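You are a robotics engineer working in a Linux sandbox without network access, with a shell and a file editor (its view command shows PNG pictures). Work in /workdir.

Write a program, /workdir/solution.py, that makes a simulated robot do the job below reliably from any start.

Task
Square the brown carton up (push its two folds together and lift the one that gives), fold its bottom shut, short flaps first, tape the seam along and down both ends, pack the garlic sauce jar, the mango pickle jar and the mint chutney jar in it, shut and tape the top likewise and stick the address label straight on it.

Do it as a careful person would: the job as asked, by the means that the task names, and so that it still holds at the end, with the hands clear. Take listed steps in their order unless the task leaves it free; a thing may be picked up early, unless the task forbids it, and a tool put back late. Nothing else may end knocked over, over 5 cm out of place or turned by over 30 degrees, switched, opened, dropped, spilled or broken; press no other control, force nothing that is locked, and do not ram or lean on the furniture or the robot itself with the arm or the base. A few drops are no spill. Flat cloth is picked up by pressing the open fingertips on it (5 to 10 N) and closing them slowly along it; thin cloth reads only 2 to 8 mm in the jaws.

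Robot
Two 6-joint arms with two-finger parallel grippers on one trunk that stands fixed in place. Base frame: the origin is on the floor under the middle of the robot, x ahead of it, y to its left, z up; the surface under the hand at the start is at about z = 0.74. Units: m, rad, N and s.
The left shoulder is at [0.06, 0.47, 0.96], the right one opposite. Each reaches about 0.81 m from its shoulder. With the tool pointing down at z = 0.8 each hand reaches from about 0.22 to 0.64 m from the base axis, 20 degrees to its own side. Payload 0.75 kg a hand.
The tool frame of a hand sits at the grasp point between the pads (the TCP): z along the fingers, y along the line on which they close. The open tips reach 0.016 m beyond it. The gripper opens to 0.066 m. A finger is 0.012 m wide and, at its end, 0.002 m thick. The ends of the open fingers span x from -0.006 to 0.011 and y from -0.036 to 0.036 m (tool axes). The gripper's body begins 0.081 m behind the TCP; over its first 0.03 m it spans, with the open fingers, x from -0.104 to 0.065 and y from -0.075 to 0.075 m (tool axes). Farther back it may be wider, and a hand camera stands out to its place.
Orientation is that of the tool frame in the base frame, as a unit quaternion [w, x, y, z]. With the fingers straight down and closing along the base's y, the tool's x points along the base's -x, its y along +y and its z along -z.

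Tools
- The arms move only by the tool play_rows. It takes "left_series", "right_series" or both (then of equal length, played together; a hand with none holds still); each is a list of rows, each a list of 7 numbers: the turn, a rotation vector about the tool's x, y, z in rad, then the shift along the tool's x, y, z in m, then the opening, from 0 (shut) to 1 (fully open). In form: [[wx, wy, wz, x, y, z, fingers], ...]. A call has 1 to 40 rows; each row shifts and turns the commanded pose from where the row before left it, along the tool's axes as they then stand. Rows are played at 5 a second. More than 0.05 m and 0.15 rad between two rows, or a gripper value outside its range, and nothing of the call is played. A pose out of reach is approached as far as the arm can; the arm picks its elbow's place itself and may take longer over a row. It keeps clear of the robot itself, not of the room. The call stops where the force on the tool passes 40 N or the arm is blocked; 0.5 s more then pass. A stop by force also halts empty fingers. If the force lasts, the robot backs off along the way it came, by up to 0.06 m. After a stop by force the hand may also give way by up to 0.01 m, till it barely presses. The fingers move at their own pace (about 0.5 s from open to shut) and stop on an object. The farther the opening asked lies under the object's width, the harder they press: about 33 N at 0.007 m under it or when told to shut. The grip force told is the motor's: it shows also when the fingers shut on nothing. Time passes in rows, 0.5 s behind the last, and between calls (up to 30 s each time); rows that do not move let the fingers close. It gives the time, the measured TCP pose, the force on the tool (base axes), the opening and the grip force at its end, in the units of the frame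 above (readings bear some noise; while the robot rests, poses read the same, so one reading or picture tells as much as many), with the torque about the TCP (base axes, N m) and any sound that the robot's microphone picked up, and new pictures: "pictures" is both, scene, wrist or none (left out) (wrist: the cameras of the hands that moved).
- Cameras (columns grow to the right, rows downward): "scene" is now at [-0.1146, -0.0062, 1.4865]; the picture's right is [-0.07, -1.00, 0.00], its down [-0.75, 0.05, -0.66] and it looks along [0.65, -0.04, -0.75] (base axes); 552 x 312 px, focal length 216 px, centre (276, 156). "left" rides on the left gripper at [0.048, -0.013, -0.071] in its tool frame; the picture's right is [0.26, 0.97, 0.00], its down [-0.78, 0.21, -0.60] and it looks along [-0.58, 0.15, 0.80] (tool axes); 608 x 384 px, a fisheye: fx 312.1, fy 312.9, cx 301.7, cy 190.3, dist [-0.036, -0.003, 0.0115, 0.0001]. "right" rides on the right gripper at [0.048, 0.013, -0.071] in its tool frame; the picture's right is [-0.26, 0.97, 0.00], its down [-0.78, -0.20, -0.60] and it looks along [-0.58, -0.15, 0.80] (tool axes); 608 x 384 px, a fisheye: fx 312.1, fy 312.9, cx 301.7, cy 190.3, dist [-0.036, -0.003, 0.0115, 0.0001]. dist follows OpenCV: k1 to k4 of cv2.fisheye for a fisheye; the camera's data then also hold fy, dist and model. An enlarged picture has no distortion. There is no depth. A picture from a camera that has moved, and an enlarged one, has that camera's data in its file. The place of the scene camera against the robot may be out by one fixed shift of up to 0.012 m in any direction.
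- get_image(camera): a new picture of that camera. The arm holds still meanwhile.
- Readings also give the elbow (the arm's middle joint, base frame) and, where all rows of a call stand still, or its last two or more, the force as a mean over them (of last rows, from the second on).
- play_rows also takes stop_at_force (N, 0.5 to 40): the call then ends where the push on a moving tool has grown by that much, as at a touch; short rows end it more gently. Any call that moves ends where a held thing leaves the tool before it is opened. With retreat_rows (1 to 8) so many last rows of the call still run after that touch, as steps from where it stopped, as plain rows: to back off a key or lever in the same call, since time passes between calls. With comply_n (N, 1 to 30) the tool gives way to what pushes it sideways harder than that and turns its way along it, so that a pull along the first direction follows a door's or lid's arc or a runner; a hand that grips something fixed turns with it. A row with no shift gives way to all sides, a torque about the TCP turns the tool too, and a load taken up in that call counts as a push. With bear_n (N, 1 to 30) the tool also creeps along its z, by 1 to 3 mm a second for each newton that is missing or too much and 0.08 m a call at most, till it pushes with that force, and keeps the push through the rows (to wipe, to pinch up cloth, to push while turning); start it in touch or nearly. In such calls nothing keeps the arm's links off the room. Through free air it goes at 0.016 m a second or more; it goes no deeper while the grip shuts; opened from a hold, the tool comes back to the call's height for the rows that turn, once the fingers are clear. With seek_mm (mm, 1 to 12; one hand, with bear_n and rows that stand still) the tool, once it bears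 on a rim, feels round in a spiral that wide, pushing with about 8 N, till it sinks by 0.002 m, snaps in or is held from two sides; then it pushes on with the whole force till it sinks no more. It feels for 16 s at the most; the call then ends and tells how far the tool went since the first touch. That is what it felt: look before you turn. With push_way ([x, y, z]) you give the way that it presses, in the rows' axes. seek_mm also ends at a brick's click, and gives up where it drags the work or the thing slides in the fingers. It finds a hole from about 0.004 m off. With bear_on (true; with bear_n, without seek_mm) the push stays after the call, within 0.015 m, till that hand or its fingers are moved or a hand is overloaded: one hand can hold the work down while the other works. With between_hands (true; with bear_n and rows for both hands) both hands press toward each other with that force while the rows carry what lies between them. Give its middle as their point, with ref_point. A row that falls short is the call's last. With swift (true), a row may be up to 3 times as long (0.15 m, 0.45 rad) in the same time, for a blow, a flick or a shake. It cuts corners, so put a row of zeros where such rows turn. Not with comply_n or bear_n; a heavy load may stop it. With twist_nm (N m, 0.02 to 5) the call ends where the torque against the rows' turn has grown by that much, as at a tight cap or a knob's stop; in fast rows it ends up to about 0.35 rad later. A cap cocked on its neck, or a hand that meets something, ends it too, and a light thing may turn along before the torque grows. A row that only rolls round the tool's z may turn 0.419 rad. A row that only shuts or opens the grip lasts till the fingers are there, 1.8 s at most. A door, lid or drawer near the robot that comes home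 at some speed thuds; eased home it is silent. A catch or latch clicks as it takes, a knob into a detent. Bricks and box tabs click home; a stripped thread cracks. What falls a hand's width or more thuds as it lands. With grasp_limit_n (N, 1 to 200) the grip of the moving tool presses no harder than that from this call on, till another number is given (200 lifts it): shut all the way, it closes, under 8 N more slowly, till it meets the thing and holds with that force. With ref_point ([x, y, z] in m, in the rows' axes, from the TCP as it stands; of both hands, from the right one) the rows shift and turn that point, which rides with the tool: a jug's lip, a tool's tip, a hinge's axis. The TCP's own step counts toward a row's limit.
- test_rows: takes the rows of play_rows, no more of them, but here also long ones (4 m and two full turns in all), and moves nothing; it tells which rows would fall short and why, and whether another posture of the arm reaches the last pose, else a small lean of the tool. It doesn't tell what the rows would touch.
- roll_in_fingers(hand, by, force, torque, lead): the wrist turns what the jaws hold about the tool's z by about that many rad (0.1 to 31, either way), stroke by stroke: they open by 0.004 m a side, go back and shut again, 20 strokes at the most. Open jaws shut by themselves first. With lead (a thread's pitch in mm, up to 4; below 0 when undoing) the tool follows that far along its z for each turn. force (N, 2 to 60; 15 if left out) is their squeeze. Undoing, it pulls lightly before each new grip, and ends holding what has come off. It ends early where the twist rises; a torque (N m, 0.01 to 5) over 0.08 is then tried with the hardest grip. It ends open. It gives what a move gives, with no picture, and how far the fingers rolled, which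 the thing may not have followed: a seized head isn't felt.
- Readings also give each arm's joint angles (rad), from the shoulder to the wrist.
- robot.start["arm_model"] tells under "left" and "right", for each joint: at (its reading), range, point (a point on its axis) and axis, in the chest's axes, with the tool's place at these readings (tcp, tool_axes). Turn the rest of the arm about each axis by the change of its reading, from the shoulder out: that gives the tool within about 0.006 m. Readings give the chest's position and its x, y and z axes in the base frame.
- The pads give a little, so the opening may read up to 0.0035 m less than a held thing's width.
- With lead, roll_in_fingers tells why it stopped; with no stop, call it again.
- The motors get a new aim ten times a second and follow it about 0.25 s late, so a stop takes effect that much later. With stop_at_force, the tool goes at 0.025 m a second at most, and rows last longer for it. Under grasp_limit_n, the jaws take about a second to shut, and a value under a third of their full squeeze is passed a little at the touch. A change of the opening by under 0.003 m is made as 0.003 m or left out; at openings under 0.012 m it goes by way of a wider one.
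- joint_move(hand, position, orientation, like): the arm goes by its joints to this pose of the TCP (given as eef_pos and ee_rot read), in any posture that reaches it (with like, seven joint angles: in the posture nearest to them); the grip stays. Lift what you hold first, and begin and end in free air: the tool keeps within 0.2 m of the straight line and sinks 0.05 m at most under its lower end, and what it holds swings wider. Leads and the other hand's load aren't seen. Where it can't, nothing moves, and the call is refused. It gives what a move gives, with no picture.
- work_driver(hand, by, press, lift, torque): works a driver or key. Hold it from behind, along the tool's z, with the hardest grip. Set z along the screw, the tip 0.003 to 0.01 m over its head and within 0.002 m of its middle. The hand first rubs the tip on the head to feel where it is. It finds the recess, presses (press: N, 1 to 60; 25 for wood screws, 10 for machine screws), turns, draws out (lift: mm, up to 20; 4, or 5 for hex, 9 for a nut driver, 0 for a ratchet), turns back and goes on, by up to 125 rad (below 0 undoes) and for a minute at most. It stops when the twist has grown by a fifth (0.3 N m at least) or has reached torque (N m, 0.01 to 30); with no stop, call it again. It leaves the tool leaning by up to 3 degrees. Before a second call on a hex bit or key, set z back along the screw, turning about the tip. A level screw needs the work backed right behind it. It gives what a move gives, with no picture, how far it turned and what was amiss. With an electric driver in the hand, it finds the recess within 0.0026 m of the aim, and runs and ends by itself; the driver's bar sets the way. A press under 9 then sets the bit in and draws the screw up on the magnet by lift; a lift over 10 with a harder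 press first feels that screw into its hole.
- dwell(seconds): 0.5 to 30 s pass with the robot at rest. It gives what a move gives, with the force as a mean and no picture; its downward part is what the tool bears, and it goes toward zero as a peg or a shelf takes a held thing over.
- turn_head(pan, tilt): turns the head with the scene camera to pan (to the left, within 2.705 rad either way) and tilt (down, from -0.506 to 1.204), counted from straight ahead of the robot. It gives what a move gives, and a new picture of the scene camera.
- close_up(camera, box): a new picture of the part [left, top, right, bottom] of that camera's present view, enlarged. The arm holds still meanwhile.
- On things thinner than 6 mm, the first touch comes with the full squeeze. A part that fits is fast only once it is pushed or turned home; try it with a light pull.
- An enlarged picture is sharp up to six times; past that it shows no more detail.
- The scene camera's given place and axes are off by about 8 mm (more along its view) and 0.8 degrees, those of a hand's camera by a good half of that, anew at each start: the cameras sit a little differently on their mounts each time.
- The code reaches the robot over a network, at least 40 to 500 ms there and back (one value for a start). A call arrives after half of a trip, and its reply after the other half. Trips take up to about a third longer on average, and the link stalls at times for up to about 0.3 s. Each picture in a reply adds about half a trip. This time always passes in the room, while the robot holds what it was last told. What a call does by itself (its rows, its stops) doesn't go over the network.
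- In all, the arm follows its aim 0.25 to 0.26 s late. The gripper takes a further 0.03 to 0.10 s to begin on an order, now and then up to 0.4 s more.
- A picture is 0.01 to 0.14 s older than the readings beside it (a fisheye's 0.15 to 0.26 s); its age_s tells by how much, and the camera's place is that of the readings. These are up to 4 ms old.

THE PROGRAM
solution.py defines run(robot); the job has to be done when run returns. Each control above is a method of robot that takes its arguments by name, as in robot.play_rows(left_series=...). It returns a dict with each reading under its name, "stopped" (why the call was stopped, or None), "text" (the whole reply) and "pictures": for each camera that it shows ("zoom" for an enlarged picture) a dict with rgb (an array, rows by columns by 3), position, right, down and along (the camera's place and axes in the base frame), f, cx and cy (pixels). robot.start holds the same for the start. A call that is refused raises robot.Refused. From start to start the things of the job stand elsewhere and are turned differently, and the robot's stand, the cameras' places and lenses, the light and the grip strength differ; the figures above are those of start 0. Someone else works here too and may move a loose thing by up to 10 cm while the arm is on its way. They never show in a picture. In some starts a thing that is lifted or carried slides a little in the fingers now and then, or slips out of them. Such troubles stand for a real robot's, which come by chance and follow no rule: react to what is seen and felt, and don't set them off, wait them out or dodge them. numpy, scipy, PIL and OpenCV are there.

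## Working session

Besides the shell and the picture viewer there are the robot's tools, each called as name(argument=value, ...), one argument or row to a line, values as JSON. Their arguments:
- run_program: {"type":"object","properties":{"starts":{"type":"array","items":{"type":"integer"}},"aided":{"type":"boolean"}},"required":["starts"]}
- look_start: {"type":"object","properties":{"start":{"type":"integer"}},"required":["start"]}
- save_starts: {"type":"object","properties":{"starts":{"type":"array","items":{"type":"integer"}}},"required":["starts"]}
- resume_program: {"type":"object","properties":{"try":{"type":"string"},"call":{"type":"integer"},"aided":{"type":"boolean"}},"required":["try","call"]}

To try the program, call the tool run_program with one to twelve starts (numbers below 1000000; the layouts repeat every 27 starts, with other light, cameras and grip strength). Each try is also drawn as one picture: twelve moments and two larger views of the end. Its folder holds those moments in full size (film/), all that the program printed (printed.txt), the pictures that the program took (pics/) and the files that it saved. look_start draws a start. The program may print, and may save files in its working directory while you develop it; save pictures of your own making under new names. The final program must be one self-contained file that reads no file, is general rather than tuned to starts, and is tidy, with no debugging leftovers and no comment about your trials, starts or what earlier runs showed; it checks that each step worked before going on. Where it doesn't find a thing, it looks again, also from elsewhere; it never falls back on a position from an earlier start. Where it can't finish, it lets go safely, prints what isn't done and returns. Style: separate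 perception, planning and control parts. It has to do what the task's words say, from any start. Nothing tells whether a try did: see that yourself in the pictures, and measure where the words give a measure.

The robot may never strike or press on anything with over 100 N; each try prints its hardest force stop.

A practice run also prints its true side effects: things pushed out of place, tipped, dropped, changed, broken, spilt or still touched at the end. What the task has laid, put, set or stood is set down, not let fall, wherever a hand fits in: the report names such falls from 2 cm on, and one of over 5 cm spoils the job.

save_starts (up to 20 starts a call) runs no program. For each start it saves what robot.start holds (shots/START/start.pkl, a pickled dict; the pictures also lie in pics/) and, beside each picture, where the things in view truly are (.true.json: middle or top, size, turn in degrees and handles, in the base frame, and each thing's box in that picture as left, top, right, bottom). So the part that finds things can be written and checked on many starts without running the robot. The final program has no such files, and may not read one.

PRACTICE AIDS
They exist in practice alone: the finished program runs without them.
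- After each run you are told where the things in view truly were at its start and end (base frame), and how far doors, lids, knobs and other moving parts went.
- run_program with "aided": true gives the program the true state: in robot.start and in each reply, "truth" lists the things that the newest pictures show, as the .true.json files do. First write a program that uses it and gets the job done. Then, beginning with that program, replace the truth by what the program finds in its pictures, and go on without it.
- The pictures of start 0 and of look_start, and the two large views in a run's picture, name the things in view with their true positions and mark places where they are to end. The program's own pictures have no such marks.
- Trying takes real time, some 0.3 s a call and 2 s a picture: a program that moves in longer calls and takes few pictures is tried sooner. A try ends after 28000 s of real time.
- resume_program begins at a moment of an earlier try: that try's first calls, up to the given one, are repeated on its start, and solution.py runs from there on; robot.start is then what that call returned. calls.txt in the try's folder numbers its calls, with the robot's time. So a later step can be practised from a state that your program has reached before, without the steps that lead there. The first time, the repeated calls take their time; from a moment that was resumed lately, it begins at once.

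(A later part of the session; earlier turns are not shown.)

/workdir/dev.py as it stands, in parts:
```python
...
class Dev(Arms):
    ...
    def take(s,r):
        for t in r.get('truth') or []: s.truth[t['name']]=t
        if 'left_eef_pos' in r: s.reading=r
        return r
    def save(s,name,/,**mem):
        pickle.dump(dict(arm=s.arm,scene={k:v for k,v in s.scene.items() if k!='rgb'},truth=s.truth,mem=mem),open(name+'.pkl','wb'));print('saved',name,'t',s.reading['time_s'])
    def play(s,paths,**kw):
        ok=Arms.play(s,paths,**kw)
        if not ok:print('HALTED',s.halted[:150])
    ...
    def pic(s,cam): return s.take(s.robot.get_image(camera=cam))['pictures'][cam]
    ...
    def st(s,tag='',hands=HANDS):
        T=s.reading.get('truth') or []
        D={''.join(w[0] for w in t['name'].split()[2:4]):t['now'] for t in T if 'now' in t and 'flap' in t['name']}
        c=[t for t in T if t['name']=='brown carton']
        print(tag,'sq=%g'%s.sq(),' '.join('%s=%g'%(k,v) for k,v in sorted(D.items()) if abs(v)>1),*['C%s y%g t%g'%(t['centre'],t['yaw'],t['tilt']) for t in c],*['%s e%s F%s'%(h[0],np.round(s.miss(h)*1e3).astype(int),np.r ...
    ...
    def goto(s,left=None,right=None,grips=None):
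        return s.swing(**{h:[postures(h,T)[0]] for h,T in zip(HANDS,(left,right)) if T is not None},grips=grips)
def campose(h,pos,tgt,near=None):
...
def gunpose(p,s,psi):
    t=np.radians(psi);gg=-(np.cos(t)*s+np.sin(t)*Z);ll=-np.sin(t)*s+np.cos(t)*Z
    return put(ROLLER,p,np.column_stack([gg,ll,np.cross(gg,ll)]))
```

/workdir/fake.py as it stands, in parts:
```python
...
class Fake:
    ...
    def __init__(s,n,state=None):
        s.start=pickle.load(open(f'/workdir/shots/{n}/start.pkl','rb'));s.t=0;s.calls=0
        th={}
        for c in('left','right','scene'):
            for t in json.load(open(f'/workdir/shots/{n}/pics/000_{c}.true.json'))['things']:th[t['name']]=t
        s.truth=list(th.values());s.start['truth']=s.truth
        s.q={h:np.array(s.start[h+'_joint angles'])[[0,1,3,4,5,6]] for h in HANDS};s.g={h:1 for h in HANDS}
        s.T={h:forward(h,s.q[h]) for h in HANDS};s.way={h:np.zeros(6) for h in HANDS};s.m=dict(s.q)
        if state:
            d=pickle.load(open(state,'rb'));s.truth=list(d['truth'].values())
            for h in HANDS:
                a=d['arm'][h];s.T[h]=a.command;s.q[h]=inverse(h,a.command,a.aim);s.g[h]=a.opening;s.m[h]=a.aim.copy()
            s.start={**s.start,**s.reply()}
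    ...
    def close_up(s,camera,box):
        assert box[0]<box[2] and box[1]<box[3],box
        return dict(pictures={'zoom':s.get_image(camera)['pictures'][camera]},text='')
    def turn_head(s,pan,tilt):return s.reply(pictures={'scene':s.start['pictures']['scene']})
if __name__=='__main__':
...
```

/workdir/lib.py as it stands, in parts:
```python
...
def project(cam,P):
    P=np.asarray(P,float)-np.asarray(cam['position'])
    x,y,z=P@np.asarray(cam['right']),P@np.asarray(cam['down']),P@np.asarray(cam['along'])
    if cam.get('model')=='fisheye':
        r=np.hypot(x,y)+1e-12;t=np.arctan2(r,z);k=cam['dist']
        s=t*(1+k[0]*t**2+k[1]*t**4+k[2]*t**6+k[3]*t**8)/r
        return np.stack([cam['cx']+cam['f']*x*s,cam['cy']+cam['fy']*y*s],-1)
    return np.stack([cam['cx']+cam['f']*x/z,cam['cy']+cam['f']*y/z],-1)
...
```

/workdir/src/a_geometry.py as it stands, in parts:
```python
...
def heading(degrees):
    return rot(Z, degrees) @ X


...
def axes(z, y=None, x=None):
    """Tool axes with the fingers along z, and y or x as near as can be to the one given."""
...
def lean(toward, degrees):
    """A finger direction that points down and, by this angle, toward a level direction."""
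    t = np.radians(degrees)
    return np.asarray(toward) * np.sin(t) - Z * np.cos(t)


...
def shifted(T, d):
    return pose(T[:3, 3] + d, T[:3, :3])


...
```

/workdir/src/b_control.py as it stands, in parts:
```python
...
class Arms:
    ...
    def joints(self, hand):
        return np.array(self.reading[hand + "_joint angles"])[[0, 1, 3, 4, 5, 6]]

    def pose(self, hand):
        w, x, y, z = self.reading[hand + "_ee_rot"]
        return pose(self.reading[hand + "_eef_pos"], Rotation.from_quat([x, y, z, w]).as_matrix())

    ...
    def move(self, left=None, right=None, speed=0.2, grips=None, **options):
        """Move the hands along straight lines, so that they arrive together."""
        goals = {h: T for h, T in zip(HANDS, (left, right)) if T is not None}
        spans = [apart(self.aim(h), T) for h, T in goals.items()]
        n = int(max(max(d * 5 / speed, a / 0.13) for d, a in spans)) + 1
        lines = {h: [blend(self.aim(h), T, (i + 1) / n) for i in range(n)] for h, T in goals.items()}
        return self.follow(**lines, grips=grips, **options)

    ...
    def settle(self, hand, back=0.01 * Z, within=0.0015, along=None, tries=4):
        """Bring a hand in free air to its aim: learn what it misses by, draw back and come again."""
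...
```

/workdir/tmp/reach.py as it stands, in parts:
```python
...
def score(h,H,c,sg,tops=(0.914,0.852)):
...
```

View /workdir/start0/pics/000_scene.png

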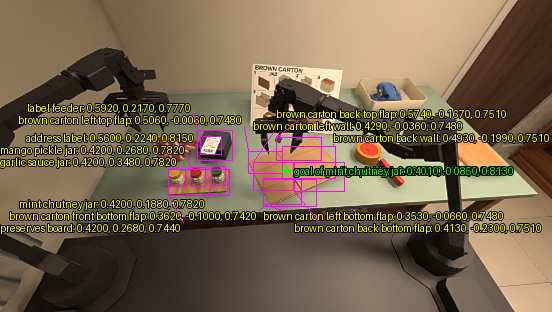

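```bash
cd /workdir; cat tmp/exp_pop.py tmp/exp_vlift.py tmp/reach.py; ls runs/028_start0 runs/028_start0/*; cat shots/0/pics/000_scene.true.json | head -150
```

```text
import sys
sys.path.insert(0,'/workdir')
from dev import *
def run(robot):
    b=Dev(robot)
    C,u,a=b.cframe()
    A=C-0.105*u;F=C+0.245*u
    RL=lambda t:axes(lean(u,t),x=-u);RR=lambda t:axes(lean(-u,t),y=-u)
    SL=[-0.006,0,TIP];SR=[0.0,-0.033,TIP]
    L=lambda d,z,t=12:put(SL,A+d*u+z*Z,RL(t));R=lambda d,z,t=20:put(SR,F-d*u+z*Z,RR(t))
    dist=lambda:np.linalg.norm(apply(b.pose('left'),SL)-apply(b.pose('right'),SR))
    b.goto(L(-0.012,0.15),R(-0.012,0.15),grips={'left':0.4})
    b.move(L(-0.012,0.02),R(-0.012,0.02));b.st('down')
    b.move(L(-0.012,-0.003),R(-0.012,-0.007),speed=0.04);b.st('touch')
    zl=apply(b.pose('left'),SL)[2]-0.74;zr=apply(b.pose('right'),SR)[2]-0.74;print(zl,zr)
    b.move(left=L(-0.012,zl-0.002),right=R(-0.012,zr+0.02),speed=0.1)
    b.move(right=R(-0.01,zr+0.0087),speed=0.03);b.st('h')
    b.settle('right',along=Z,within=0.001);b.st('settled')
    b.rest('right');print('z',apply(b.pose('right'),SR)[2]-0.74-zr)
    b.move(left=L(0.02,zl-0.002),speed=0.03);b.st('slid d=%.4f'%dist());print('z',apply(b.pose('right'),SR)[2]-0.74-zr)
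    b.rest('left')
    b.pic('left');b.pic('right')
    for d,z in ((0.0,0.012),(0.008,0.016),(0.016,0.02),(0.024,0.025),(0.032,0.03),(0.04,0.03)):
        b.move(right=R(d,zr+z),speed=0.03)
        b.st('in %g d=%.4f'%(d,dist()))
        if b.sq()>5 or b.halted:break
    b.zoom(C+0.07*u,0.3);b.pic('left');b.pic('right')
    b.save('popped',C=C,u=u,zl=zl,zr=zr)
import sys
sys.path.insert(0,'/workdir')
from dev import *
def run(robot):
    b=Dev(robot,'/workdir/runs/022_start0/popped.pkl')
    u=b.mem['u'];zl=b.mem['zl'];zr=b.mem['zr']
    RL=lambda t:axes(lean(u,t),x=-u);RR=lambda t:axes(lean(-u,t),y=-u)
    SL=[-0.006,0,TIP];SR=[0.0,-0.033,TIP]
    dist=lambda:np.linalg.norm(apply(b.pose('left'),SL)-apply(b.pose('right'),SR))
    A=apply(b.pose('left'),SL);F=apply(b.pose('right'),SR);v=level(F-A);print(dist(),v,u)
    err=dist()-0.349
    def both(th,ph,pre):
        t,p=np.radians([th,ph])
        D=A+0.21*v+Z*np.interp(ph,[0,10],[0,0.01])
        a=D+0.21*(-np.cos(p)*v+np.sin(p)*Z);c=D+0.14*(np.cos(t-p)*v+np.sin(t-p)*Z)+Z*(zr-zl+0.003)
        c=c+(pre-err)*unit(a-c)
        return put(SL,a,RL(np.clip(th-ph-28,12,88))),put(SR,c,RR(max(20,ph+15)))
    last=np.array([10,0,0.02])
    for goal in ((25,0,0.016),(45,10,0.012),(70,22,0.006),(95,30,0.005),(125,38,0.005),(140,40,0.005),(155,42,0.005),(140,40,0),(125,38,0),(110,35,0),(100,30,0),(90,25,0),(70,20,0)):
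        P=[both(*(last+(np.array(goal)-last)*k/5)) for k in range(1,6)];last=np.array(goal)
        b.follow(left=[p[0] for p in P],right=[p[1] for p in P])
        b.st('%s d=%.4f'%(goal,dist()))
        if goal[0] in(155,100,70):b.zoom(A+0.14*v+0.15*Z,0.4)
    b.take(robot.dwell(seconds=10));b.st('later')
import sys;sys.path.insert(0,'/workdir')
from dev import *
import itertools
ROLLER=np.array([0.1415,-0.0505,0])
def gun(p,s,psi):
    t=np.radians(psi);gg=-(np.cos(t)*s+np.sin(t)*Z);ll=-np.sin(t)*s+np.cos(t)*Z
    return put(ROLLER,p,np.column_stack([gg,ll,np.cross(gg,ll)]))
PATH=[(-0.14,-0.04,90),(-0.12,-0.04,90),(-0.12,0.012,85),(-0.06,0.012,70),(0.02,0.012,50),(0.12,0.012,25),(0.12,-0.05,20),(0.125,-0.05,40)]
def score(h,H,c,sg,tops=(0.914,0.852)):
    s=heading(sg);worst=[]
    for br in(0,1):
        D=0;lim=9;sing=9;ok=True;low=9
        for top in tops:
            q=None
            for a,up,psi in PATH:
                T=gun(np.array([c[0],c[1],top+up])+a*s,s,psi)@H
                if q is None:
                    P=postures(h,T);q=P[br] if P else None
                else:q=inverse(h,T,q)
                if q is None:ok=False;break
                e,w,_=links(h,q);D=max(D,np.linalg.norm(w-SHOULDER[h]));lim=min(lim,(q-JOINT_LOW).min(),(JOINT_HIGH-q).min());sing=min(sing,abs(q[4]))
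                for P in(w,T[:3,3]):
                    if P[0]<0.27:low=min(low,P[2])
            if not ok:break
        if ok:worst.append((min((0.58-D)*5,lim,sing-0.15,(low-0.92)*10),br,D,lim,sing,low))
    return max(worst) if worst else (-9,)
if __name__=='__main__':
  for h in HANDS:
    for beta,flip in itertools.product((0,25,50,130,180),(1,-1)):
        H=pose([-0.048,-0.017,-0.005],axes(lean(X,beta),y=flip*Y));res=[]
        for sg in range(-180,180,20):
            best=max((score(h,H,(x,y),sg),x,y) for x in(0.38,0.44,0.5) for y in(-0.2,-0.1,0.0,0.08))
            if best[0][0]>0.05:res.append('%d:%.2f(b%d %.2f,%.2f)'%(sg,best[0][0],best[0][1],best[1],best[2]))
        print(h,beta,flip,' '.join(res))
runs/028_start0/calls.txt
runs/028_start0/film.png
runs/028_start0/near.pkl
runs/028_start0/printed.txt
runs/028_start0/solution.py

runs/028_start0:
calls.txt
film
film.png
near.pkl
pics
printed.txt
solution.py

runs/028_start0/film:
00_0s.png
01_0s.png
02_5s.png
03_5s.png
04_11s.png
05_11s.png
06_20s.png
07_20s.png
08_25s.png
09_25s.png
10_27s.png
11_27s.png

runs/028_start0/pics:
000_left.json
000_left.png
000_right.json
000_right.png
000_scene.json
000_scene.png
007_right.json
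007_right.png
011_right.json
011_right.png
015_right.json
015_right.png
022_zoom.json
022_zoom.png
023_right.json
023_right.png
{"time_s": 0.0, "things": [{"name": "brown carton", "centre": [0.442, -0.068, 0.742], "size": [0.21, 0.101, 0.004], "yaw": -69.0, "tilt": 0, "foot_top_z": [0.74, 0.743]}, {"name": "garlic sauce jar", "centre": [0.42, 0.348, 0.782], "size": [0.048, 0.048, 0.066], "yaw": -90.0, "tilt": 0, "foot_top_z": [0.749, 0.815], "box": [168, 169, 185, 186]}, {"name": "brown carton inside", "top": [0.401, -0.085, 0.813], "size": [0.198, 0.128], "yaw": -69.0}, {"name": "mango pickle jar", "centre": [0.42, 0.268, 0.782], "size": [0.048, 0.048, 0.066], "yaw": -90.0, "tilt": 0, "foot_top_z": [0.749, 0.815], "box": [190, 167, 205, 186]}, {"name": "mint chutney jar", "centre": [0.42, 0.188, 0.782], "size": [0.048, 0.048, 0.066], "yaw": -90.0, "tilt": 0, "foot_top_z": [0.749, 0.815], "box": [211, 166, 225, 185]}, {"name": "address label", "centre": [0.56, 0.224, 0.815], "size": [0.062, 0.1, 0.0], "yaw": -101.0, "tilt": 0, "foot_top_z": [0.814, 0.816], "box": [200, 136, 221, 154]}, {"name": "brown carton left bottom flap", "centre": [0.353, -0.066, 0.748], "handles": [[0.336, -0.097, 0.749]], "moves": "turns", "axis": [0.37, -0.93, 0.03], "pivot": [0.386, -0.053, 0.748], "now": 0.0, "shut_open": [90.0, 0.0], "box": [263, 178, 301, 204]}, {"name": "brown carton front bottom flap", "centre": [0.362, -0.1, 0.742], "handles": [[0.324, -0.078, 0.742]], "moves": "turns", "axis": [-0.37, 0.93, 0.0], "pivot": [0.395, -0.087, 0.742], "now": 0.0, "shut_open": [90.0, 0.0], "box": [263, 179, 316, 206]}, {"name": "brown carton left wall", "centre": [0.429, -0.036, 0.748], "moves": "turns", "axis": [-0.93, -0.37, 0.0], "pivot": [0.455, -0.101, 0.749], "now": 2.0, "shut_open": [90.0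, 0.0], "box": [253, 162, 293, 190]}, {"name": "brown carton left top flap", "centre": [0.506, -0.006, 0.748], "handles": [[0.532, 0.004, 0.748]], "moves": "turns", "axis": [-0.37, 0.93, -0.03], "pivot": [0.473, -0.019, 0.748], "now": 0.0, "shut_open": [90.0, 0.0], "box": [248, 151, 282, 173]}, {"name": "brown carton front top flap", "centre": [0.523, -0.037, 0.742], "handles": [[0.548, -0.027, 0.742]], "moves": "turns", "axis": [0.37, -0.93, 0.0], "pivot": [0.489, -0.05, 0.742], "now": 0.0, "shut_open": [90.0, 0.0]}, {"name": "brown carton back bottom flap", "centre": [0.413, -0.23, 0.751], "handles": [[0.4, -0.272, 0.751]], "moves": "turns", "axis": [0.37, -0.93, 0.0], "pivot": [0.446, -0.217, 0.751], "now": 0.0, "shut_open": [90.0, 0.0], "box": [294, 162, 344, 191]}, {"name": "brown carton back wall", "centre": [0.493, -0.199, 0.751], "moves": "turns", "axis": [-0.93, -0.37, 0.0], "pivot": [0.532, -0.296, 0.749], "now": 178.0, "shut_open": [90.0, 0.0], "box": [282, 146, 335, 178]}, {"name": "preserves board", "centre": [0.42, 0.268, 0.744], "size": [0.23, 0.11, 0.009], "yaw": -90.0, "tilt": 0, "foot_top_z": [0.74, 0.749], "box": [168, 169, 229, 195]}, {"name": "brown carton back top flap", "centre": [0.574, -0.167, 0.751], "handles": [[0.599, -0.157, 0.751]], "moves": "turns", "axis": [-0.37, 0.93, 0.0], "pivot": [0.541, -0.18, 0.751], "now": 0.0, "shut_open": [90.0, 0.0], "box": [276, 137, 321, 160]}, {"name": "label feeder", "centre": [0.592, 0.217, 0.777], "size": [0.12, 0.118, 0.075], "yaw": -101.0, "tilt": 0, "foot_top_z": [0.74, 0.815], "box": [197, 130, 232, 160]}]}
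```

View /workdir/runs/028_start0/film.png

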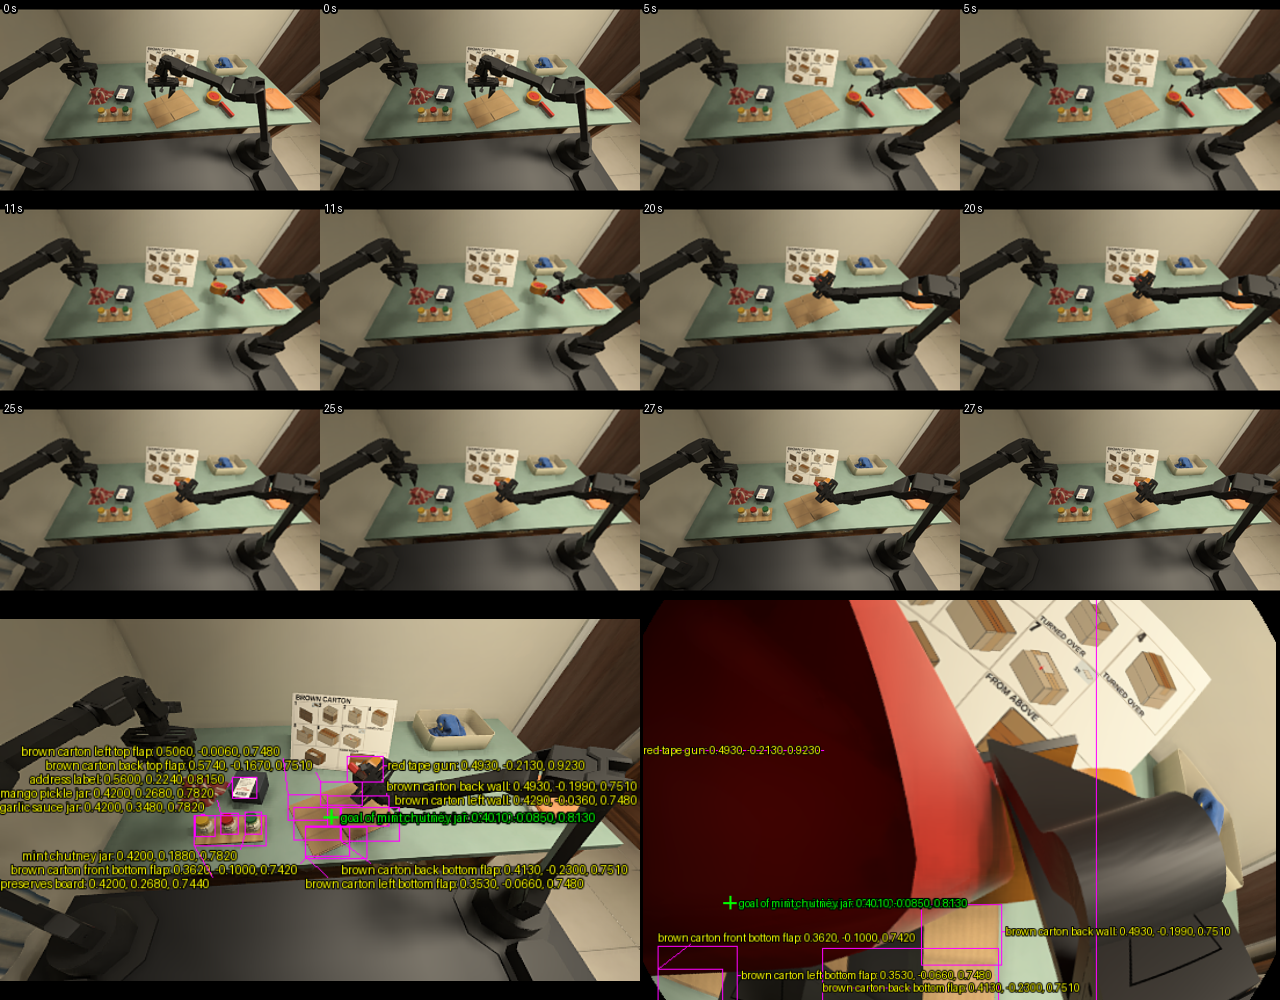

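```bash
cd /workdir && for d in runs/003_start0 runs/004_start0 runs/005_start0 runs/025_start0 runs/026_start0 runs/027_start0; do echo $d; ls $d/pics | grep png | tr '\n' ' '; echo; done; cat lib.py | head -80; cat mont.py
```

```text
runs/003_start0
000_left.png 000_right.png 000_scene.png 
runs/004_start0
000_left.png 000_right.png 000_scene.png 001_right.png 001_scene.png 002_zoom.png 003_zoom.png 004_zoom.png 005_zoom.png 
runs/005_start0
000_left.png 000_right.png 000_scene.png 006_right.png 007_right.png 008_right.png 011_right.png 013_right.png 015_zoom.png 
runs/025_start0
000_left.png 000_right.png 000_scene.png 005_right.png 006_zoom.png 
runs/026_start0
000_left.png 000_right.png 000_scene.png 
runs/027_start0
000_left.png 000_right.png 000_scene.png 005_right.png 006_zoom.png 008_right.png 009_zoom.png 011_right.png 012_zoom.png 015_right.png 016_zoom.png 019_right.png 020_zoom.png 022_right.png 023_zoom.png 
import numpy as np
from scipy.spatial.transform import Rotation as Rot
np.set_printoptions(precision=4,suppress=True,linewidth=160)
def unit(v):
    v=np.asarray(v,float); return v/np.linalg.norm(v)
def qmat(q): return Rot.from_quat([q[1],q[2],q[3],q[0]]).as_matrix()
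def matq(R):
    x,y,z,w=Rot.from_matrix(R).as_quat(); return [w,x,y,z]
def rv(v): return Rot.from_rotvec(np.asarray(v,float)).as_matrix()
def logr(R): return Rot.from_matrix(R).as_rotvec()
def pose(p,R):
    T=np.eye(4);T[:3,:3]=R;T[:3,3]=p;return T
def frame(z,y=None,x=None):
    z=unit(z)
    if y is not None:
        y=np.asarray(y,float);y=unit(y-z*(y@z));x=np.cross(y,z)
    else:
        x=np.asarray(x,float);x=unit(x-z*(x@z));y=np.cross(z,x)
    return np.column_stack([x,y,z])
def interp(A,B,t):
    return pose(A[:3,3]+(B[:3,3]-A[:3,3])*t,A[:3,:3]@rv(logr(A[:3,:3].T@B[:3,:3])*t))
class Bot:
    def __init__(s,robot):
        s.r=robot;s.last=robot.start
        s.cmd={h:s.meas(h) for h in('left','right')}
        s.grip={h:min(1,s.last[h+'_finger_gap']/0.066) for h in('left','right')}
        s.truth={}
        s.note(s.last)
    def note(s,r):
        if 'left_eef_pos' in r: s.last=r
        for t in r.get('truth') or []: s.truth[t['name']]=t
        return r
    def meas(s,h): return pose(s.last[h+'_eef_pos'],qmat(s.last[h+'_ee_rot']))
    def rows(s,h,path):
        out=[];C=s.cmd[h]
        for T,g in path:
            D=np.linalg.inv(C)@T
            out.append([*map(float,logr(D[:3,:3])),*map(float,D[:3,3]),float(g)]);C=T
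        return out
    def play(s,paths,**kw):
        n=max(len(p) for p in paths.values())
        paths={h:list(p)+[p[-1]]*(n-len(p)) for h,p in paths.items()}
        pics=kw.pop('pictures',None)
        m=max(int(np.ceil(max(np.linalg.norm(p[0][0][:3,3]-s.cmd[h][:3,3])/0.048,np.linalg.norm(logr(s.cmd[h][:3,:3].T@p[0][0][:3,:3]))/0.145))) for h,p in paths.items())
        if m>1:
            paths={h:[(interp(s.cmd[h],p[0][0],(i+1)/m),p[0][1]) for i in range(m-1)]+p for h,p in paths.items()};n+=m-1
        for i in range(0,n,40):
            a={h+'_series':s.rows(h,p[i:i+40]) for h,p in paths.items()}
            if pics and i+40>=n:a['pictures']=pics
            r=s.note(s.r.play_rows(**a,**kw))
            for h,p in paths.items():
                s.cmd[h],s.grip[h]=p[i:i+40][-1]
            extra=[l for l in r['text'].split('\n') if not l.startswith(('time_s','left_','right_','chest','head pan','stops so far','left joints','right joints','stopped'))]
            if extra:print('NOTE',extra)
            if r['stopped']:
                print('STOPPED',r['stopped'][:90])
                for h in paths:s.cmd[h]=s.meas(h)
                break
        return r
    def go(s,left=None,right=None,gl=None,gr=None,step=0.045,turn=0.14,hold=0,**kw):
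        tg={h:(T,g) for h,T,g in(('left',left,gl),('right',right,gr)) if T is not None or g is not None}
        n=1
        for h,(T,g) in tg.items():
            if T is None:continue
            C=s.cmd[h]
            n=max(n,int(np.ceil(np.linalg.norm(T[:3,3]-C[:3,3])/step)),int(np.ceil(np.linalg.norm(logr(C[:3,:3].T@T[:3,:3]))/turn)))
        paths={}
        for h,(T,g) in tg.items():
            T=s.cmd[h] if T is None else T;g=s.grip[h] if g is None else g
            paths[h]=[(interp(s.cmd[h],T,(i+1)/n),g) for i in range(n)]+[(T,g)]*hold
        return s.play(paths,**kw)
    def show(s,tag='',hands=('left','right')):
        for h in hands:
            M=s.meas(h);C=s.cmd[h]
            print(tag,h[0],'p',M[:3,3],'e',np.round((M[:3,3]-C[:3,3])*1e3,1),'a',np.round(np.degrees(logr(M[:3,:3]@C[:3,:3].T)),1),'F',s.last[h+'_wrist_force'],'gap',s.last[h+'_finger_gap'],s.last[h+'_grasp_force'])

def project(cam,P):
    P=np.asarray(P,float)-np.asarray(cam['position'])
    x,y,z=P@np.asarray(cam['right']),P@np.asarray(cam['down']),P@np.asarray(cam['along'])
    if cam.get('model')=='fisheye':
import sys,glob
from PIL import Image,ImageDraw
# usage: mont.py cols scale files...
cols=int(sys.argv[1]);sc=float(sys.argv[2]);fs=sys.argv[3:]
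ims=[Image.open(f).convert('RGB') for f in fs]
w=int(max(i.width for i in ims)*sc);h=int(max(i.height for i in ims)*sc)
W=Image.new('RGB',(w*cols,h*((len(ims)+cols-1)//cols)))
for k,(f,i) in enumerate(zip(fs,ims)):
    i=i.resize((int(i.width*sc),int(i.height*sc)),Image.LANCZOS)
    ImageDraw.Draw(i).text((3,3),f.split('/')[-1][:-4],fill=(255,255,0))
    W.paste(i,((k%cols)*w,(k//cols)*h))
W.save('/workdir/tmp/m.png')
```

```bash
cd /workdir && python3 mont.py 2 1.1 runs/027_start0/pics/006_zoom.png runs/027_start0/pics/009_zoom.png runs/027_start0/pics/012_zoom.png runs/027_start0/pics/016_zoom.png runs/027_start0/pics/020_zoom.png runs/027_start0/pics/023_zoom.png; sed -n 80,200p lib.py
```

```text
    if cam.get('model')=='fisheye':
        r=np.hypot(x,y)+1e-12;t=np.arctan2(r,z);k=cam['dist']
        s=t*(1+k[0]*t**2+k[1]*t**4+k[2]*t**6+k[3]*t**8)/r
        return np.stack([cam['cx']+cam['f']*x*s,cam['cy']+cam['fy']*y*s],-1)
    return np.stack([cam['cx']+cam['f']*x/z,cam['cy']+cam['f']*y/z],-1)
def ray(cam,uv):
    uv=np.asarray(uv,float)
    x=(uv[...,0]-cam['cx'])/cam['f'];y=(uv[...,1]-cam['cy'])/cam.get('fy',cam['f']);z=np.ones_like(x)
    if cam.get('model')=='fisheye':
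        d=np.hypot(x,y)+1e-12;t=d.copy();k=cam['dist']
        for _ in range(8):t=d/(1+k[0]*t**2+k[1]*t**4+k[2]*t**6+k[3]*t**8)
        x,y,z=x/d*np.sin(t),y/d*np.sin(t),np.cos(t)
    v=x[...,None]*np.asarray(cam['right'])+y[...,None]*np.asarray(cam['down'])+z[...,None]*np.asarray(cam['along'])
    return v/np.linalg.norm(v,axis=-1,keepdims=True)
def hit(cam,uv,z):
    v=ray(cam,uv);p=np.asarray(cam['position'])
    return p+v*((z-p[2])/v[...,2])[...,None]
def loadpic(f):
    import json,cv2
    c=json.load(open(f[:-4]+'.json'));c['rgb']=cv2.imread(f)[...,::-1].copy();return c
def topview(cam,z,x0,x1,y0,y1,res,grid=None):
    import cv2
    X,Y=np.meshgrid(np.arange(x1,x0,-res),np.arange(y1,y0,-res),indexing='ij')
    uv=project(cam,np.stack([X,Y,X*0+z],-1)).astype(np.float32)-0.5
    im=cv2.remap(np.ascontiguousarray(cam['rgb']),uv[...,0],uv[...,1],cv2.INTER_CUBIC)
    if grid:
        for x in np.arange(np.ceil(x0/grid)*grid,x1,grid):
            r=int(round((x1-x)/res));im[r:r+1,::3]=(255,255,255);cv2.putText(im,'%.2f'%x,(2,r-2),0,0.35,(255,255,0))
        for y in np.arange(np.ceil(y0/grid)*grid,y1,grid):
            c=int(round((y1-y)/res));im[::3,c:c+1]=(255,255,255);cv2.putText(im,'%.2f'%y,(c+2,10),0,0.35,(255,255,0))
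    return im
# kinematics
SH={'left':np.array([0.06,0.47,0.96]),'right':np.array([0.06,-0.47,0.96])}
LU,LF,LT,OFF=0.3059,0.300,0.1997,np.arctan2(0.06,0.3)
LO=np.array([-3.054,-1.815,0.035,-3.054,-1.8326,-3.054]);HI=np.array([3.054,1.2217,3.106,3.054,2.199,3.054])
def Rz(a):c,s=np.cos(a),np.sin(a);return np.array([[c,-s,0],[s,c,0],[0,0,1]])
def Ry(a):c,s=np.cos(a),np.sin(a);return np.array([[c,0,s],[0,1,0],[-s,0,c]])
def Rx(a):c,s=np.cos(a),np.sin(a);return np.array([[1,0,0],[0,c,-s],[0,s,c]])
def fk(h,q):
    m=1 if h=='right' else -1
    A=Rz(m*q[0]);e=SH[h]+A@Ry(q[1]+OFF)@[0,0,LU];B=A@Ry(q[1]+q[2]);w=e+B@[0,0,LF]
    R=B@Rz(m*q[3])@Ry(q[4])@Rz(m*q[5])
    return pose(w+R[:,2]*LT,R),e,w
def ik(h,T,near=None):
    m=1 if h=='right' else -1
    d=T[:3,3]-T[:3,2]*LT-SH[h];r=np.hypot(d[0],d[1]);D=np.linalg.norm(d)
    if D>LU+LF-1e-4:return None
    q0=np.arctan2(d[1],d[0]);a=np.arctan2(r,d[2])
    u=a-np.arccos((LU**2+D*D-LF**2)/(2*LU*D));f=a+np.arccos((LF**2+D*D-LU**2)/(2*LF*D))
    M=(Rz(q0)@Ry(f)).T@T[:3,:3]
    out=[]
    for s in(1,-1):
        b=s*np.arccos(np.clip(M[2,2],-1,1));a4=np.arctan2(s*M[1,2],s*M[0,2]);a6=np.arctan2(s*M[2,1],-s*M[2,0])
        q=np.array([m*q0,u-OFF,f-u+OFF,m*a4,b,m*a6])
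        if near is not None:
            q[[3,5]]+=2*np.pi*np.round((near[[3,5]]-q[[3,5]])/(2*np.pi))
        out.append(q)
    if near is None:return out[0]
    return min(out,key=lambda q:np.abs(q-near).sum())
def q6(a):return np.array(a)[[0,1,3,4,5,6]]
Z=np.array([0,0,1.0])
def tip(p,R,d=0.016): return pose(np.asarray(p)-R[:,2]*d,R)
def zoom(b,P,half=0.2):
    c=b.r.start['pictures']['scene'] if not hasattr(b,'scene') else b.scene
    u,v=project(c,P);d=np.linalg.norm(np.asarray(P)-c['position']);w=half*c['f']/d;h=w*312/552
    return b.note(b.r.close_up(camera='scene',box=[float(max(0,u-w)),float(max(0,v-h)),float(min(552,u+w)),float(min(312,v+h))]))
def state(b,r=None,tag=''):
    T=(r or b.last).get('truth') or []
    D={''.join(w[0] for w in t['name'].split()[2:]):t['now'] for t in T if 'now' in t}
    sq=D.get('lw',D.get('rw',180-D.get('bw',181)))
    s='sq=%g '%sq+' '.join('%s=%g'%(k,v) for k,v in sorted(D.items()) if k[-1]=='f' and abs(v)>1)
    c=[t for t in T if t['name']=='brown carton']
    print(tag,s,*[(t['centre'],t['yaw'],t['tilt']) for t in c])
def wzoom(b,h,P,half,show=None):
    c=b.r.get_image(camera=h)['pictures'][h]
    u,v=project(c,P);w=half*c['f']/np.linalg.norm(np.asarray(P)-c['position'])
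    w=max(w,40);hh=w*384/608
    return b.r.close_up(camera=h,box=[float(max(0,u-w)),float(max(0,v-hh)),float(min(608,u+w)),float(min(384,v+hh))])
def at(p,R,off): return pose(np.asarray(p)-R@np.asarray(off,float),R)
def sqa(b):
    for t in b.last['truth']:
        if t['name'] in('brown carton left wall','brown carton right wall'):return t['now']
        if t['name']=='brown carton back wall':return 180-t['now']
    return 0
def cframe(b):
    c=b.truth['brown carton'];yaw=np.radians(c['yaw']);C=np.array(c['centre']);C[2]=0.74
    u=np.array([np.cos(yaw),np.sin(yaw),0]);return C,u,np.cross(Z,u)
def lean(d,t): return np.asarray(d)*np.sin(np.radians(t))-Z*np.cos(np.radians(t))

def qnow(b,h): return q6(b.last[h+'_joint angles'])
def sync(b,h):
    T=b.meas(h)
    b.note(b.r.joint_move(hand=h,position=[float(v) for v in T[:3,3]],orientation=[float(v) for v in matq(T[:3,:3])],like=b.last[h+'_joint angles']));b.cmd[h]=T
def jpath(h,q0,q1):
    P=[fk(h,q0+(q1-q0)*t)[0] for t in np.linspace(0,1,41)]
    s=max(max(np.linalg.norm(B[:3,3]-A[:3,3])/0.045,np.linalg.norm(logr(A[:3,:3].T@B[:3,:3]))/0.14) for A,B in zip(P,P[1:]))*40
    return max(1,int(np.ceil(max(s,np.abs(q1-q0).max()/0.2))))
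def travel(b,gl=None,gr=None,pictures=None,**tg):
    Q={h:(ik(h,b.cmd[h],qnow(b,h)),ik(h,T)) for h,T in tg.items()}
    for h,(q0,q1) in Q.items():
        assert q1 is not None,h+' unreachable'
        assert (q1>LO).all() and (q1<HI).all(),(h,q1)
    n=max(jpath(h,*q) for h,q in Q.items())
    g={'left':b.grip['left'] if gl is None else gl,'right':b.grip['right'] if gr is None else gr}
    return b.play({h:[(fk(h,q0+(q1-q0)*(i+1)/n)[0],g[h]) for i in range(n)] for h,(q0,q1) in Q.items()},pictures=pictures)
def brief(b,tag):
    r=b.last;state(b,r,'%s FL%s FR%s eR%s'%(tag,np.round(r['left_wrist_force']),np.round(r['right_wrist_force']),np.round((b.meas('right')-b.cmd['right'])[:3,3]*1e3)))
```

View /workdir/tmp/m.png

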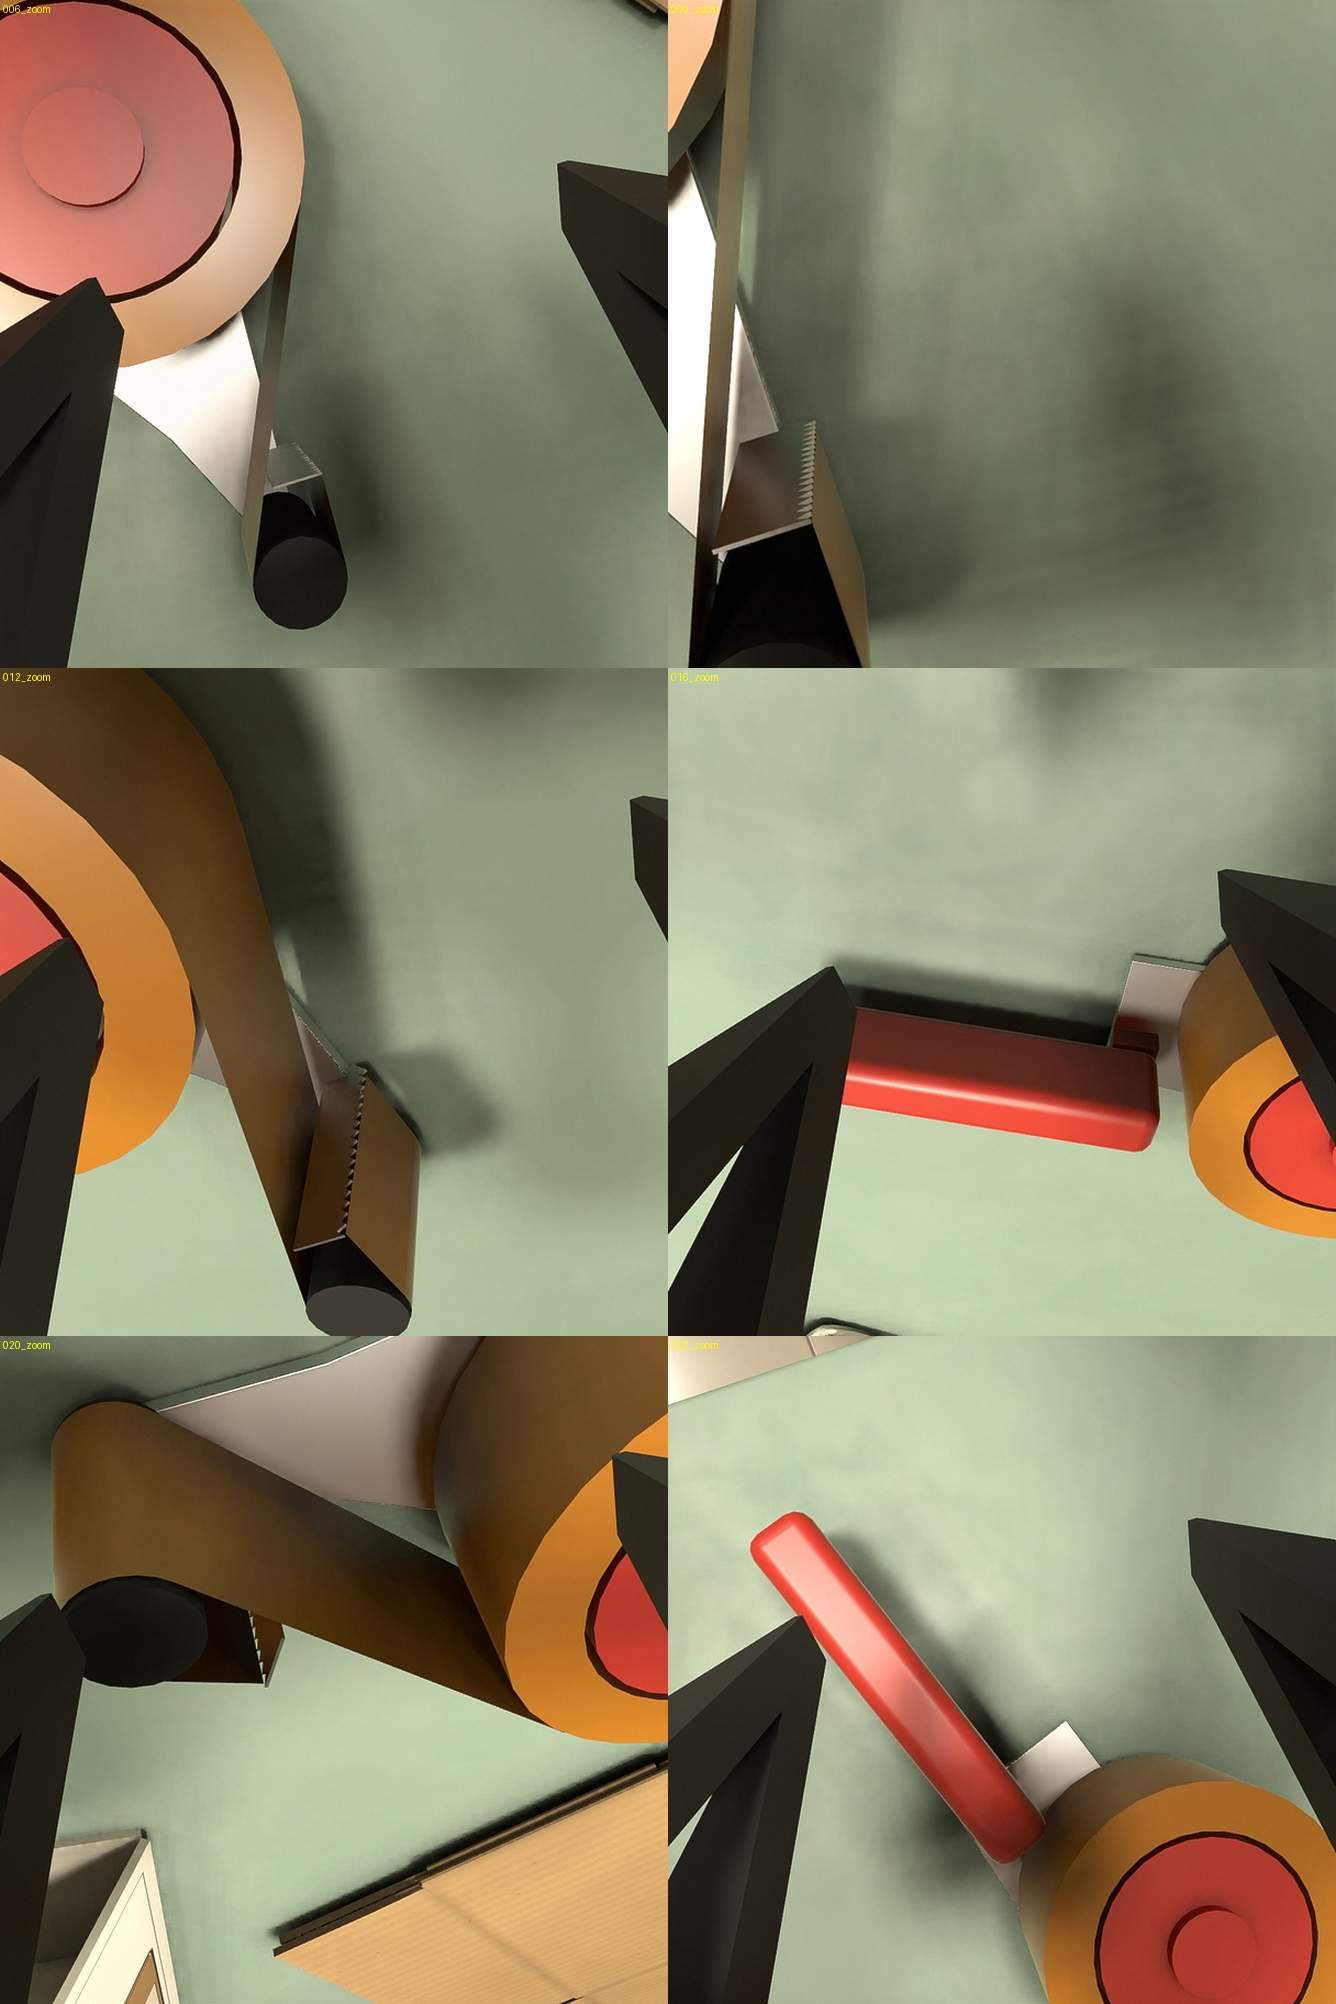

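```bash
cd /workdir && cat > tmp/reach2.py <<'E'
import sys;sys.path.insert(0,'/workdir');sys.path.insert(0,'/workdir/tmp')
from reach import *
for h in ('right',):
  for beta,flip,g in ((0,1,-.035),(0,-1,-.035),(38,1,-.04),(38,-1,-.04),(65,1,-.085),(65,-1,-.085),(90,1,-.09),(90,-1,-.09)):
        H=pose([g,-0.017,-0.0],axes(lean(X,beta),y=flip*Y));res=[]
        for sg in range(-180,180,20):
            best=max((score(h,H,(x,y),sg),x,y) for x in(0.38,0.44,0.5) for y in(-0.2,-0.1,0.0,0.08))
            if best[0][0]>0.0:res.append('%d:%.2f(b%d %.2f,%.2f)'%(sg,best[0][0],best[0][1],best[1],best[2]))
        print(h,beta,flip,' '.join(res))
E
python3 tmp/reach2.py; cat runs/028_start0/printed.txt | head -40
```

```text
right 0 1 
right 0 -1 
right 38 1 
right 38 -1 120:0.18(b0 0.44,-0.20) 140:0.18(b0 0.50,-0.20)
right 65 1 
right 65 -1 
right 90 1 
right 90 -1 
at sq=2  C[0.442, -0.068, 0.742] y-69 t0 r e[-3  0 -3] F[-8  1  7]
gap 0.023 33.3
lifted sq=2  C[0.442, -0.068, 0.742] y-69 t0 r e[-5  1 -6] F[ -2   0 -15]
{'name': 'red tape gun', 'centre': [0.482, -0.49, 0.878], 'size': [0.307, 0.125, 0.058], 'yaw': 16.0, 'tilt': 14, 'foot_top_z': [0.809, 0.946], 'handles': [[0.399, -0.533, 0.897]]} [ 0.0007  0.0068  0.0094 -0.0078  0.0013  0.0079]
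-1.097406808007014 [ 0.9773  0.1399  2.0011 -1.8288  0.7056 -1.9286] [-0.2745 -0.3465  1.9824  0.2471  1.1399 -0.6158]
[ 0.5769 -0.4955  1.067 ]
[ 0.5723 -0.4338  1.0187]
[ 0.5533 -0.3799  0.9682]
[ 0.5254 -0.3413  0.9199]
[ 0.498  -0.3205  0.8796]
[ 0.4812 -0.3124  0.8533]
[ 0.4808 -0.3049  0.8454]
[ 0.4945 -0.282   0.8569]
[ 0.51  -0.23   0.885]
over sq=2  C[0.442, -0.068, 0.742] y-69 t0 r e[ 0 -2 -7] F[1 3 1]
{'name': 'red tape gun', 'centre': [0.479, -0.191, 0.992], 'size': [0.307, 0.125, 0.058], 'yaw': -42.0, 'tilt': 99, 'foot_top_z': [0.843, 1.142], 'handles': [[0.42, -0.133, 1.039]]}
near sq=2  C[0.442, -0.068, 0.742] y-69 t0 r e[ 0 -2 -1] F[1 0 3]
{'name': 'red tape gun', 'centre': [0.493, -0.213, 0.924], 'size': [0.307, 0.125, 0.058], 'yaw': -40.0, 'tilt': 101, 'foot_top_z': [0.764, 1.083], 'handles': [[0.438, -0.161, 0.981]]} [-0.0014  0.0016  0.0082  0.0037 -0.003   0.0191]
saved near t 26.5
```

```bash
cd /workdir && python3 - <<'E'
import re
s=open('dev.py').read()
s=s.replace("""        if 'left_eef_pos' in r: s.reading=r
        return r
""","""        if 'left_eef_pos' in r: s.reading=r
        ex=[l for l in r.get('text','').split('\\n') if l and not l.startswith(('time_s','left_','right_','chest','head pan','stops so far','left joints','right joints','stopped','truth','picture','Picture'))]
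        if ex and getattr(s,'verbose',True) and 'left_eef_pos' in r and r is not getattr(getattr(s,'robot',None),'start',r):print('NOTE',[e[:160] for e in ex][:3])
        return r
""")
s+='''
def wzoom(b,h,P,half):
    c=b.pic(h);u,v=project(c,P);w=max(40,half*c['f']/np.linalg.norm(np.asarray(P)-c['position']));hh=w*0.7
    return b.robot.close_up(camera=h,box=[float(max(0,u-w)),float(max(0,v-hh)),float(min(608,u+w)),float(min(384,v+hh))])
'''
open('dev.py','w').write(s)
E
cat > solution.py <<'E'
import sys
sys.path.insert(0,'/workdir')
from dev import *
def run(robot):
    b=Dev(robot,'/workdir/runs/028_start0/near.pkl')
    H=pose([-0.048,-0.017,-0.005],axes(lean(X,39),y=Y))
    s=heading(135);P=np.array([0.51,-0.21,0.753+0.012])
    gun=lambda p,psi:gunpose(p,s,psi)@H
    T=campose('left',np.array([0.50,0.0,0.86]),P+0.04*s)
    b.move(right=gun(P+0.04*Z,45));b.goto(left=shifted(T,0.1*Z));b.move(left=T)
    b.settle('right')
    def rep(tag):
        b.st(tag,['right']);G=b.truth['red tape gun'];print('   ',G['centre'],G['yaw'],G['tilt'],G['foot_top_z'],b.joints('right'),[k for k in b.truth if 'tape' in k]);b.pic('left')
    rep('over')
    b.move(right=gun(P-0.012*Z,45),speed=0.04);rep('press')
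    b.move(right=gun(P-0.012*Z+0.04*s,45),speed=0.04);rep('drag')
    b.move(right=gun(P-0.012*Z+0.08*s,45),speed=0.04);rep('drag')
    b.save('laid',H=H,s=s,P=P)
    b.move(right=gun(P+0.02*Z+0.11*s,45),speed=0.04);rep('lift')
    b.move(right=gun(P+0.06*Z+0.11*s,45),speed=0.04);rep('lift')
E
python3 fake.py 0 /workdir/runs/028_start0/near.pkl; cat runs/028_start0/calls.txt | tail -8 | cut -c1-150
```

```text
over sq=2  C[0.442, -0.068, 0.742] y-69 t0 r e[0 1 0] F[0 0 0]
    [0.493, -0.213, 0.923] -40.0 101 [0.764, 1.082] [ 0.969   0.22    2.0275 -1.7118  0.6241 -1.9499] ['red tape gun']
12 20.3 s get_image
13 21.4 s play_rows
14 22.6 s play_rows
15 23.9 s play_rows
16 25.3 s play_rows
17 26.5 s play_rows
18 26.7 s close_up
19 26.9 s get_imageTraceback (most recent call last):
  File "/workdir/fake.py", line 52, in <module>
    runpy.run_path('/workdir/solution.py')['run'](f);print('dry run ok: t=%.0f calls=%d'%(f.t,f.calls))
    ~~~~~~~~~~~~~~~~~~~~~~~~~~~~~~~~~~~~~~~~~~~~~^^^
  File "/workdir/solution.py", line 14, in run
    rep('over')
    ~~~^^^^^^^^
  File "/workdir/solution.py", line 13, in rep
    b.st(tag,['right']);G=b.truth['red tape gun'];print('   ',G['centre'],G['yaw'],G['tilt'],G['foot_top_z'],b.joints('right'),[k for k in b.truth if 'tape' in k]);b.pic('left')
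                                                                                                                                                                    ~~~~~^^^^^^^^
  File "/workdir/dev.py", line 27, in pic
    def pic(s,cam): return s.take(s.robot.get_image(camera=cam))['pictures'][cam]
                                  ~~~~~~~~~~~~~~~~~^^^^^^^^^^^^
  File "/workdir/fake.py", line 40, in get_image
    c=dict(s.start['pictures'][camera])
           ~~~~~~~~~~~~~~~~~~~^^^^^^^^
KeyError: 'left'
```

```bash
cd /workdir && python3 - <<'E'
s=open('fake.py').read()
s=s.replace("s.start=pickle.load(open(f'/workdir/shots/{n}/start.pkl','rb'));s.t=0","s.start=pickle.load(open(f'/workdir/shots/{n}/start.pkl','rb'));s.pics=s.start['pictures'];s.t=0")
s=s.replace("c=dict(s.start['pictures'][camera])","c=dict(s.pics[camera])").replace("{'scene':s.start['pictures']['scene']}","{'scene':s.pics['scene']}")
open('fake.py','w').write(s)
E
python3 fake.py 0 /workdir/runs/028_start0/near.pkl | tail -4
```

```text
    [0.493, -0.213, 0.923] -40.0 101 [0.764, 1.082] [ 1.246   0.3527  1.8991 -1.5288  0.841  -1.9589] ['red tape gun']
lift sq=2  C[0.442, -0.068, 0.742] y-69 t0 r e[0 0 1] F[0 0 0]
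    [0.493, -0.213, 0.923] -40.0 101 [0.764, 1.082] [ 1.246   0.2757  1.859  -1.4255  0.852  -2.1146] ['red tape gun']
dry run ok: t=19 calls=11
```

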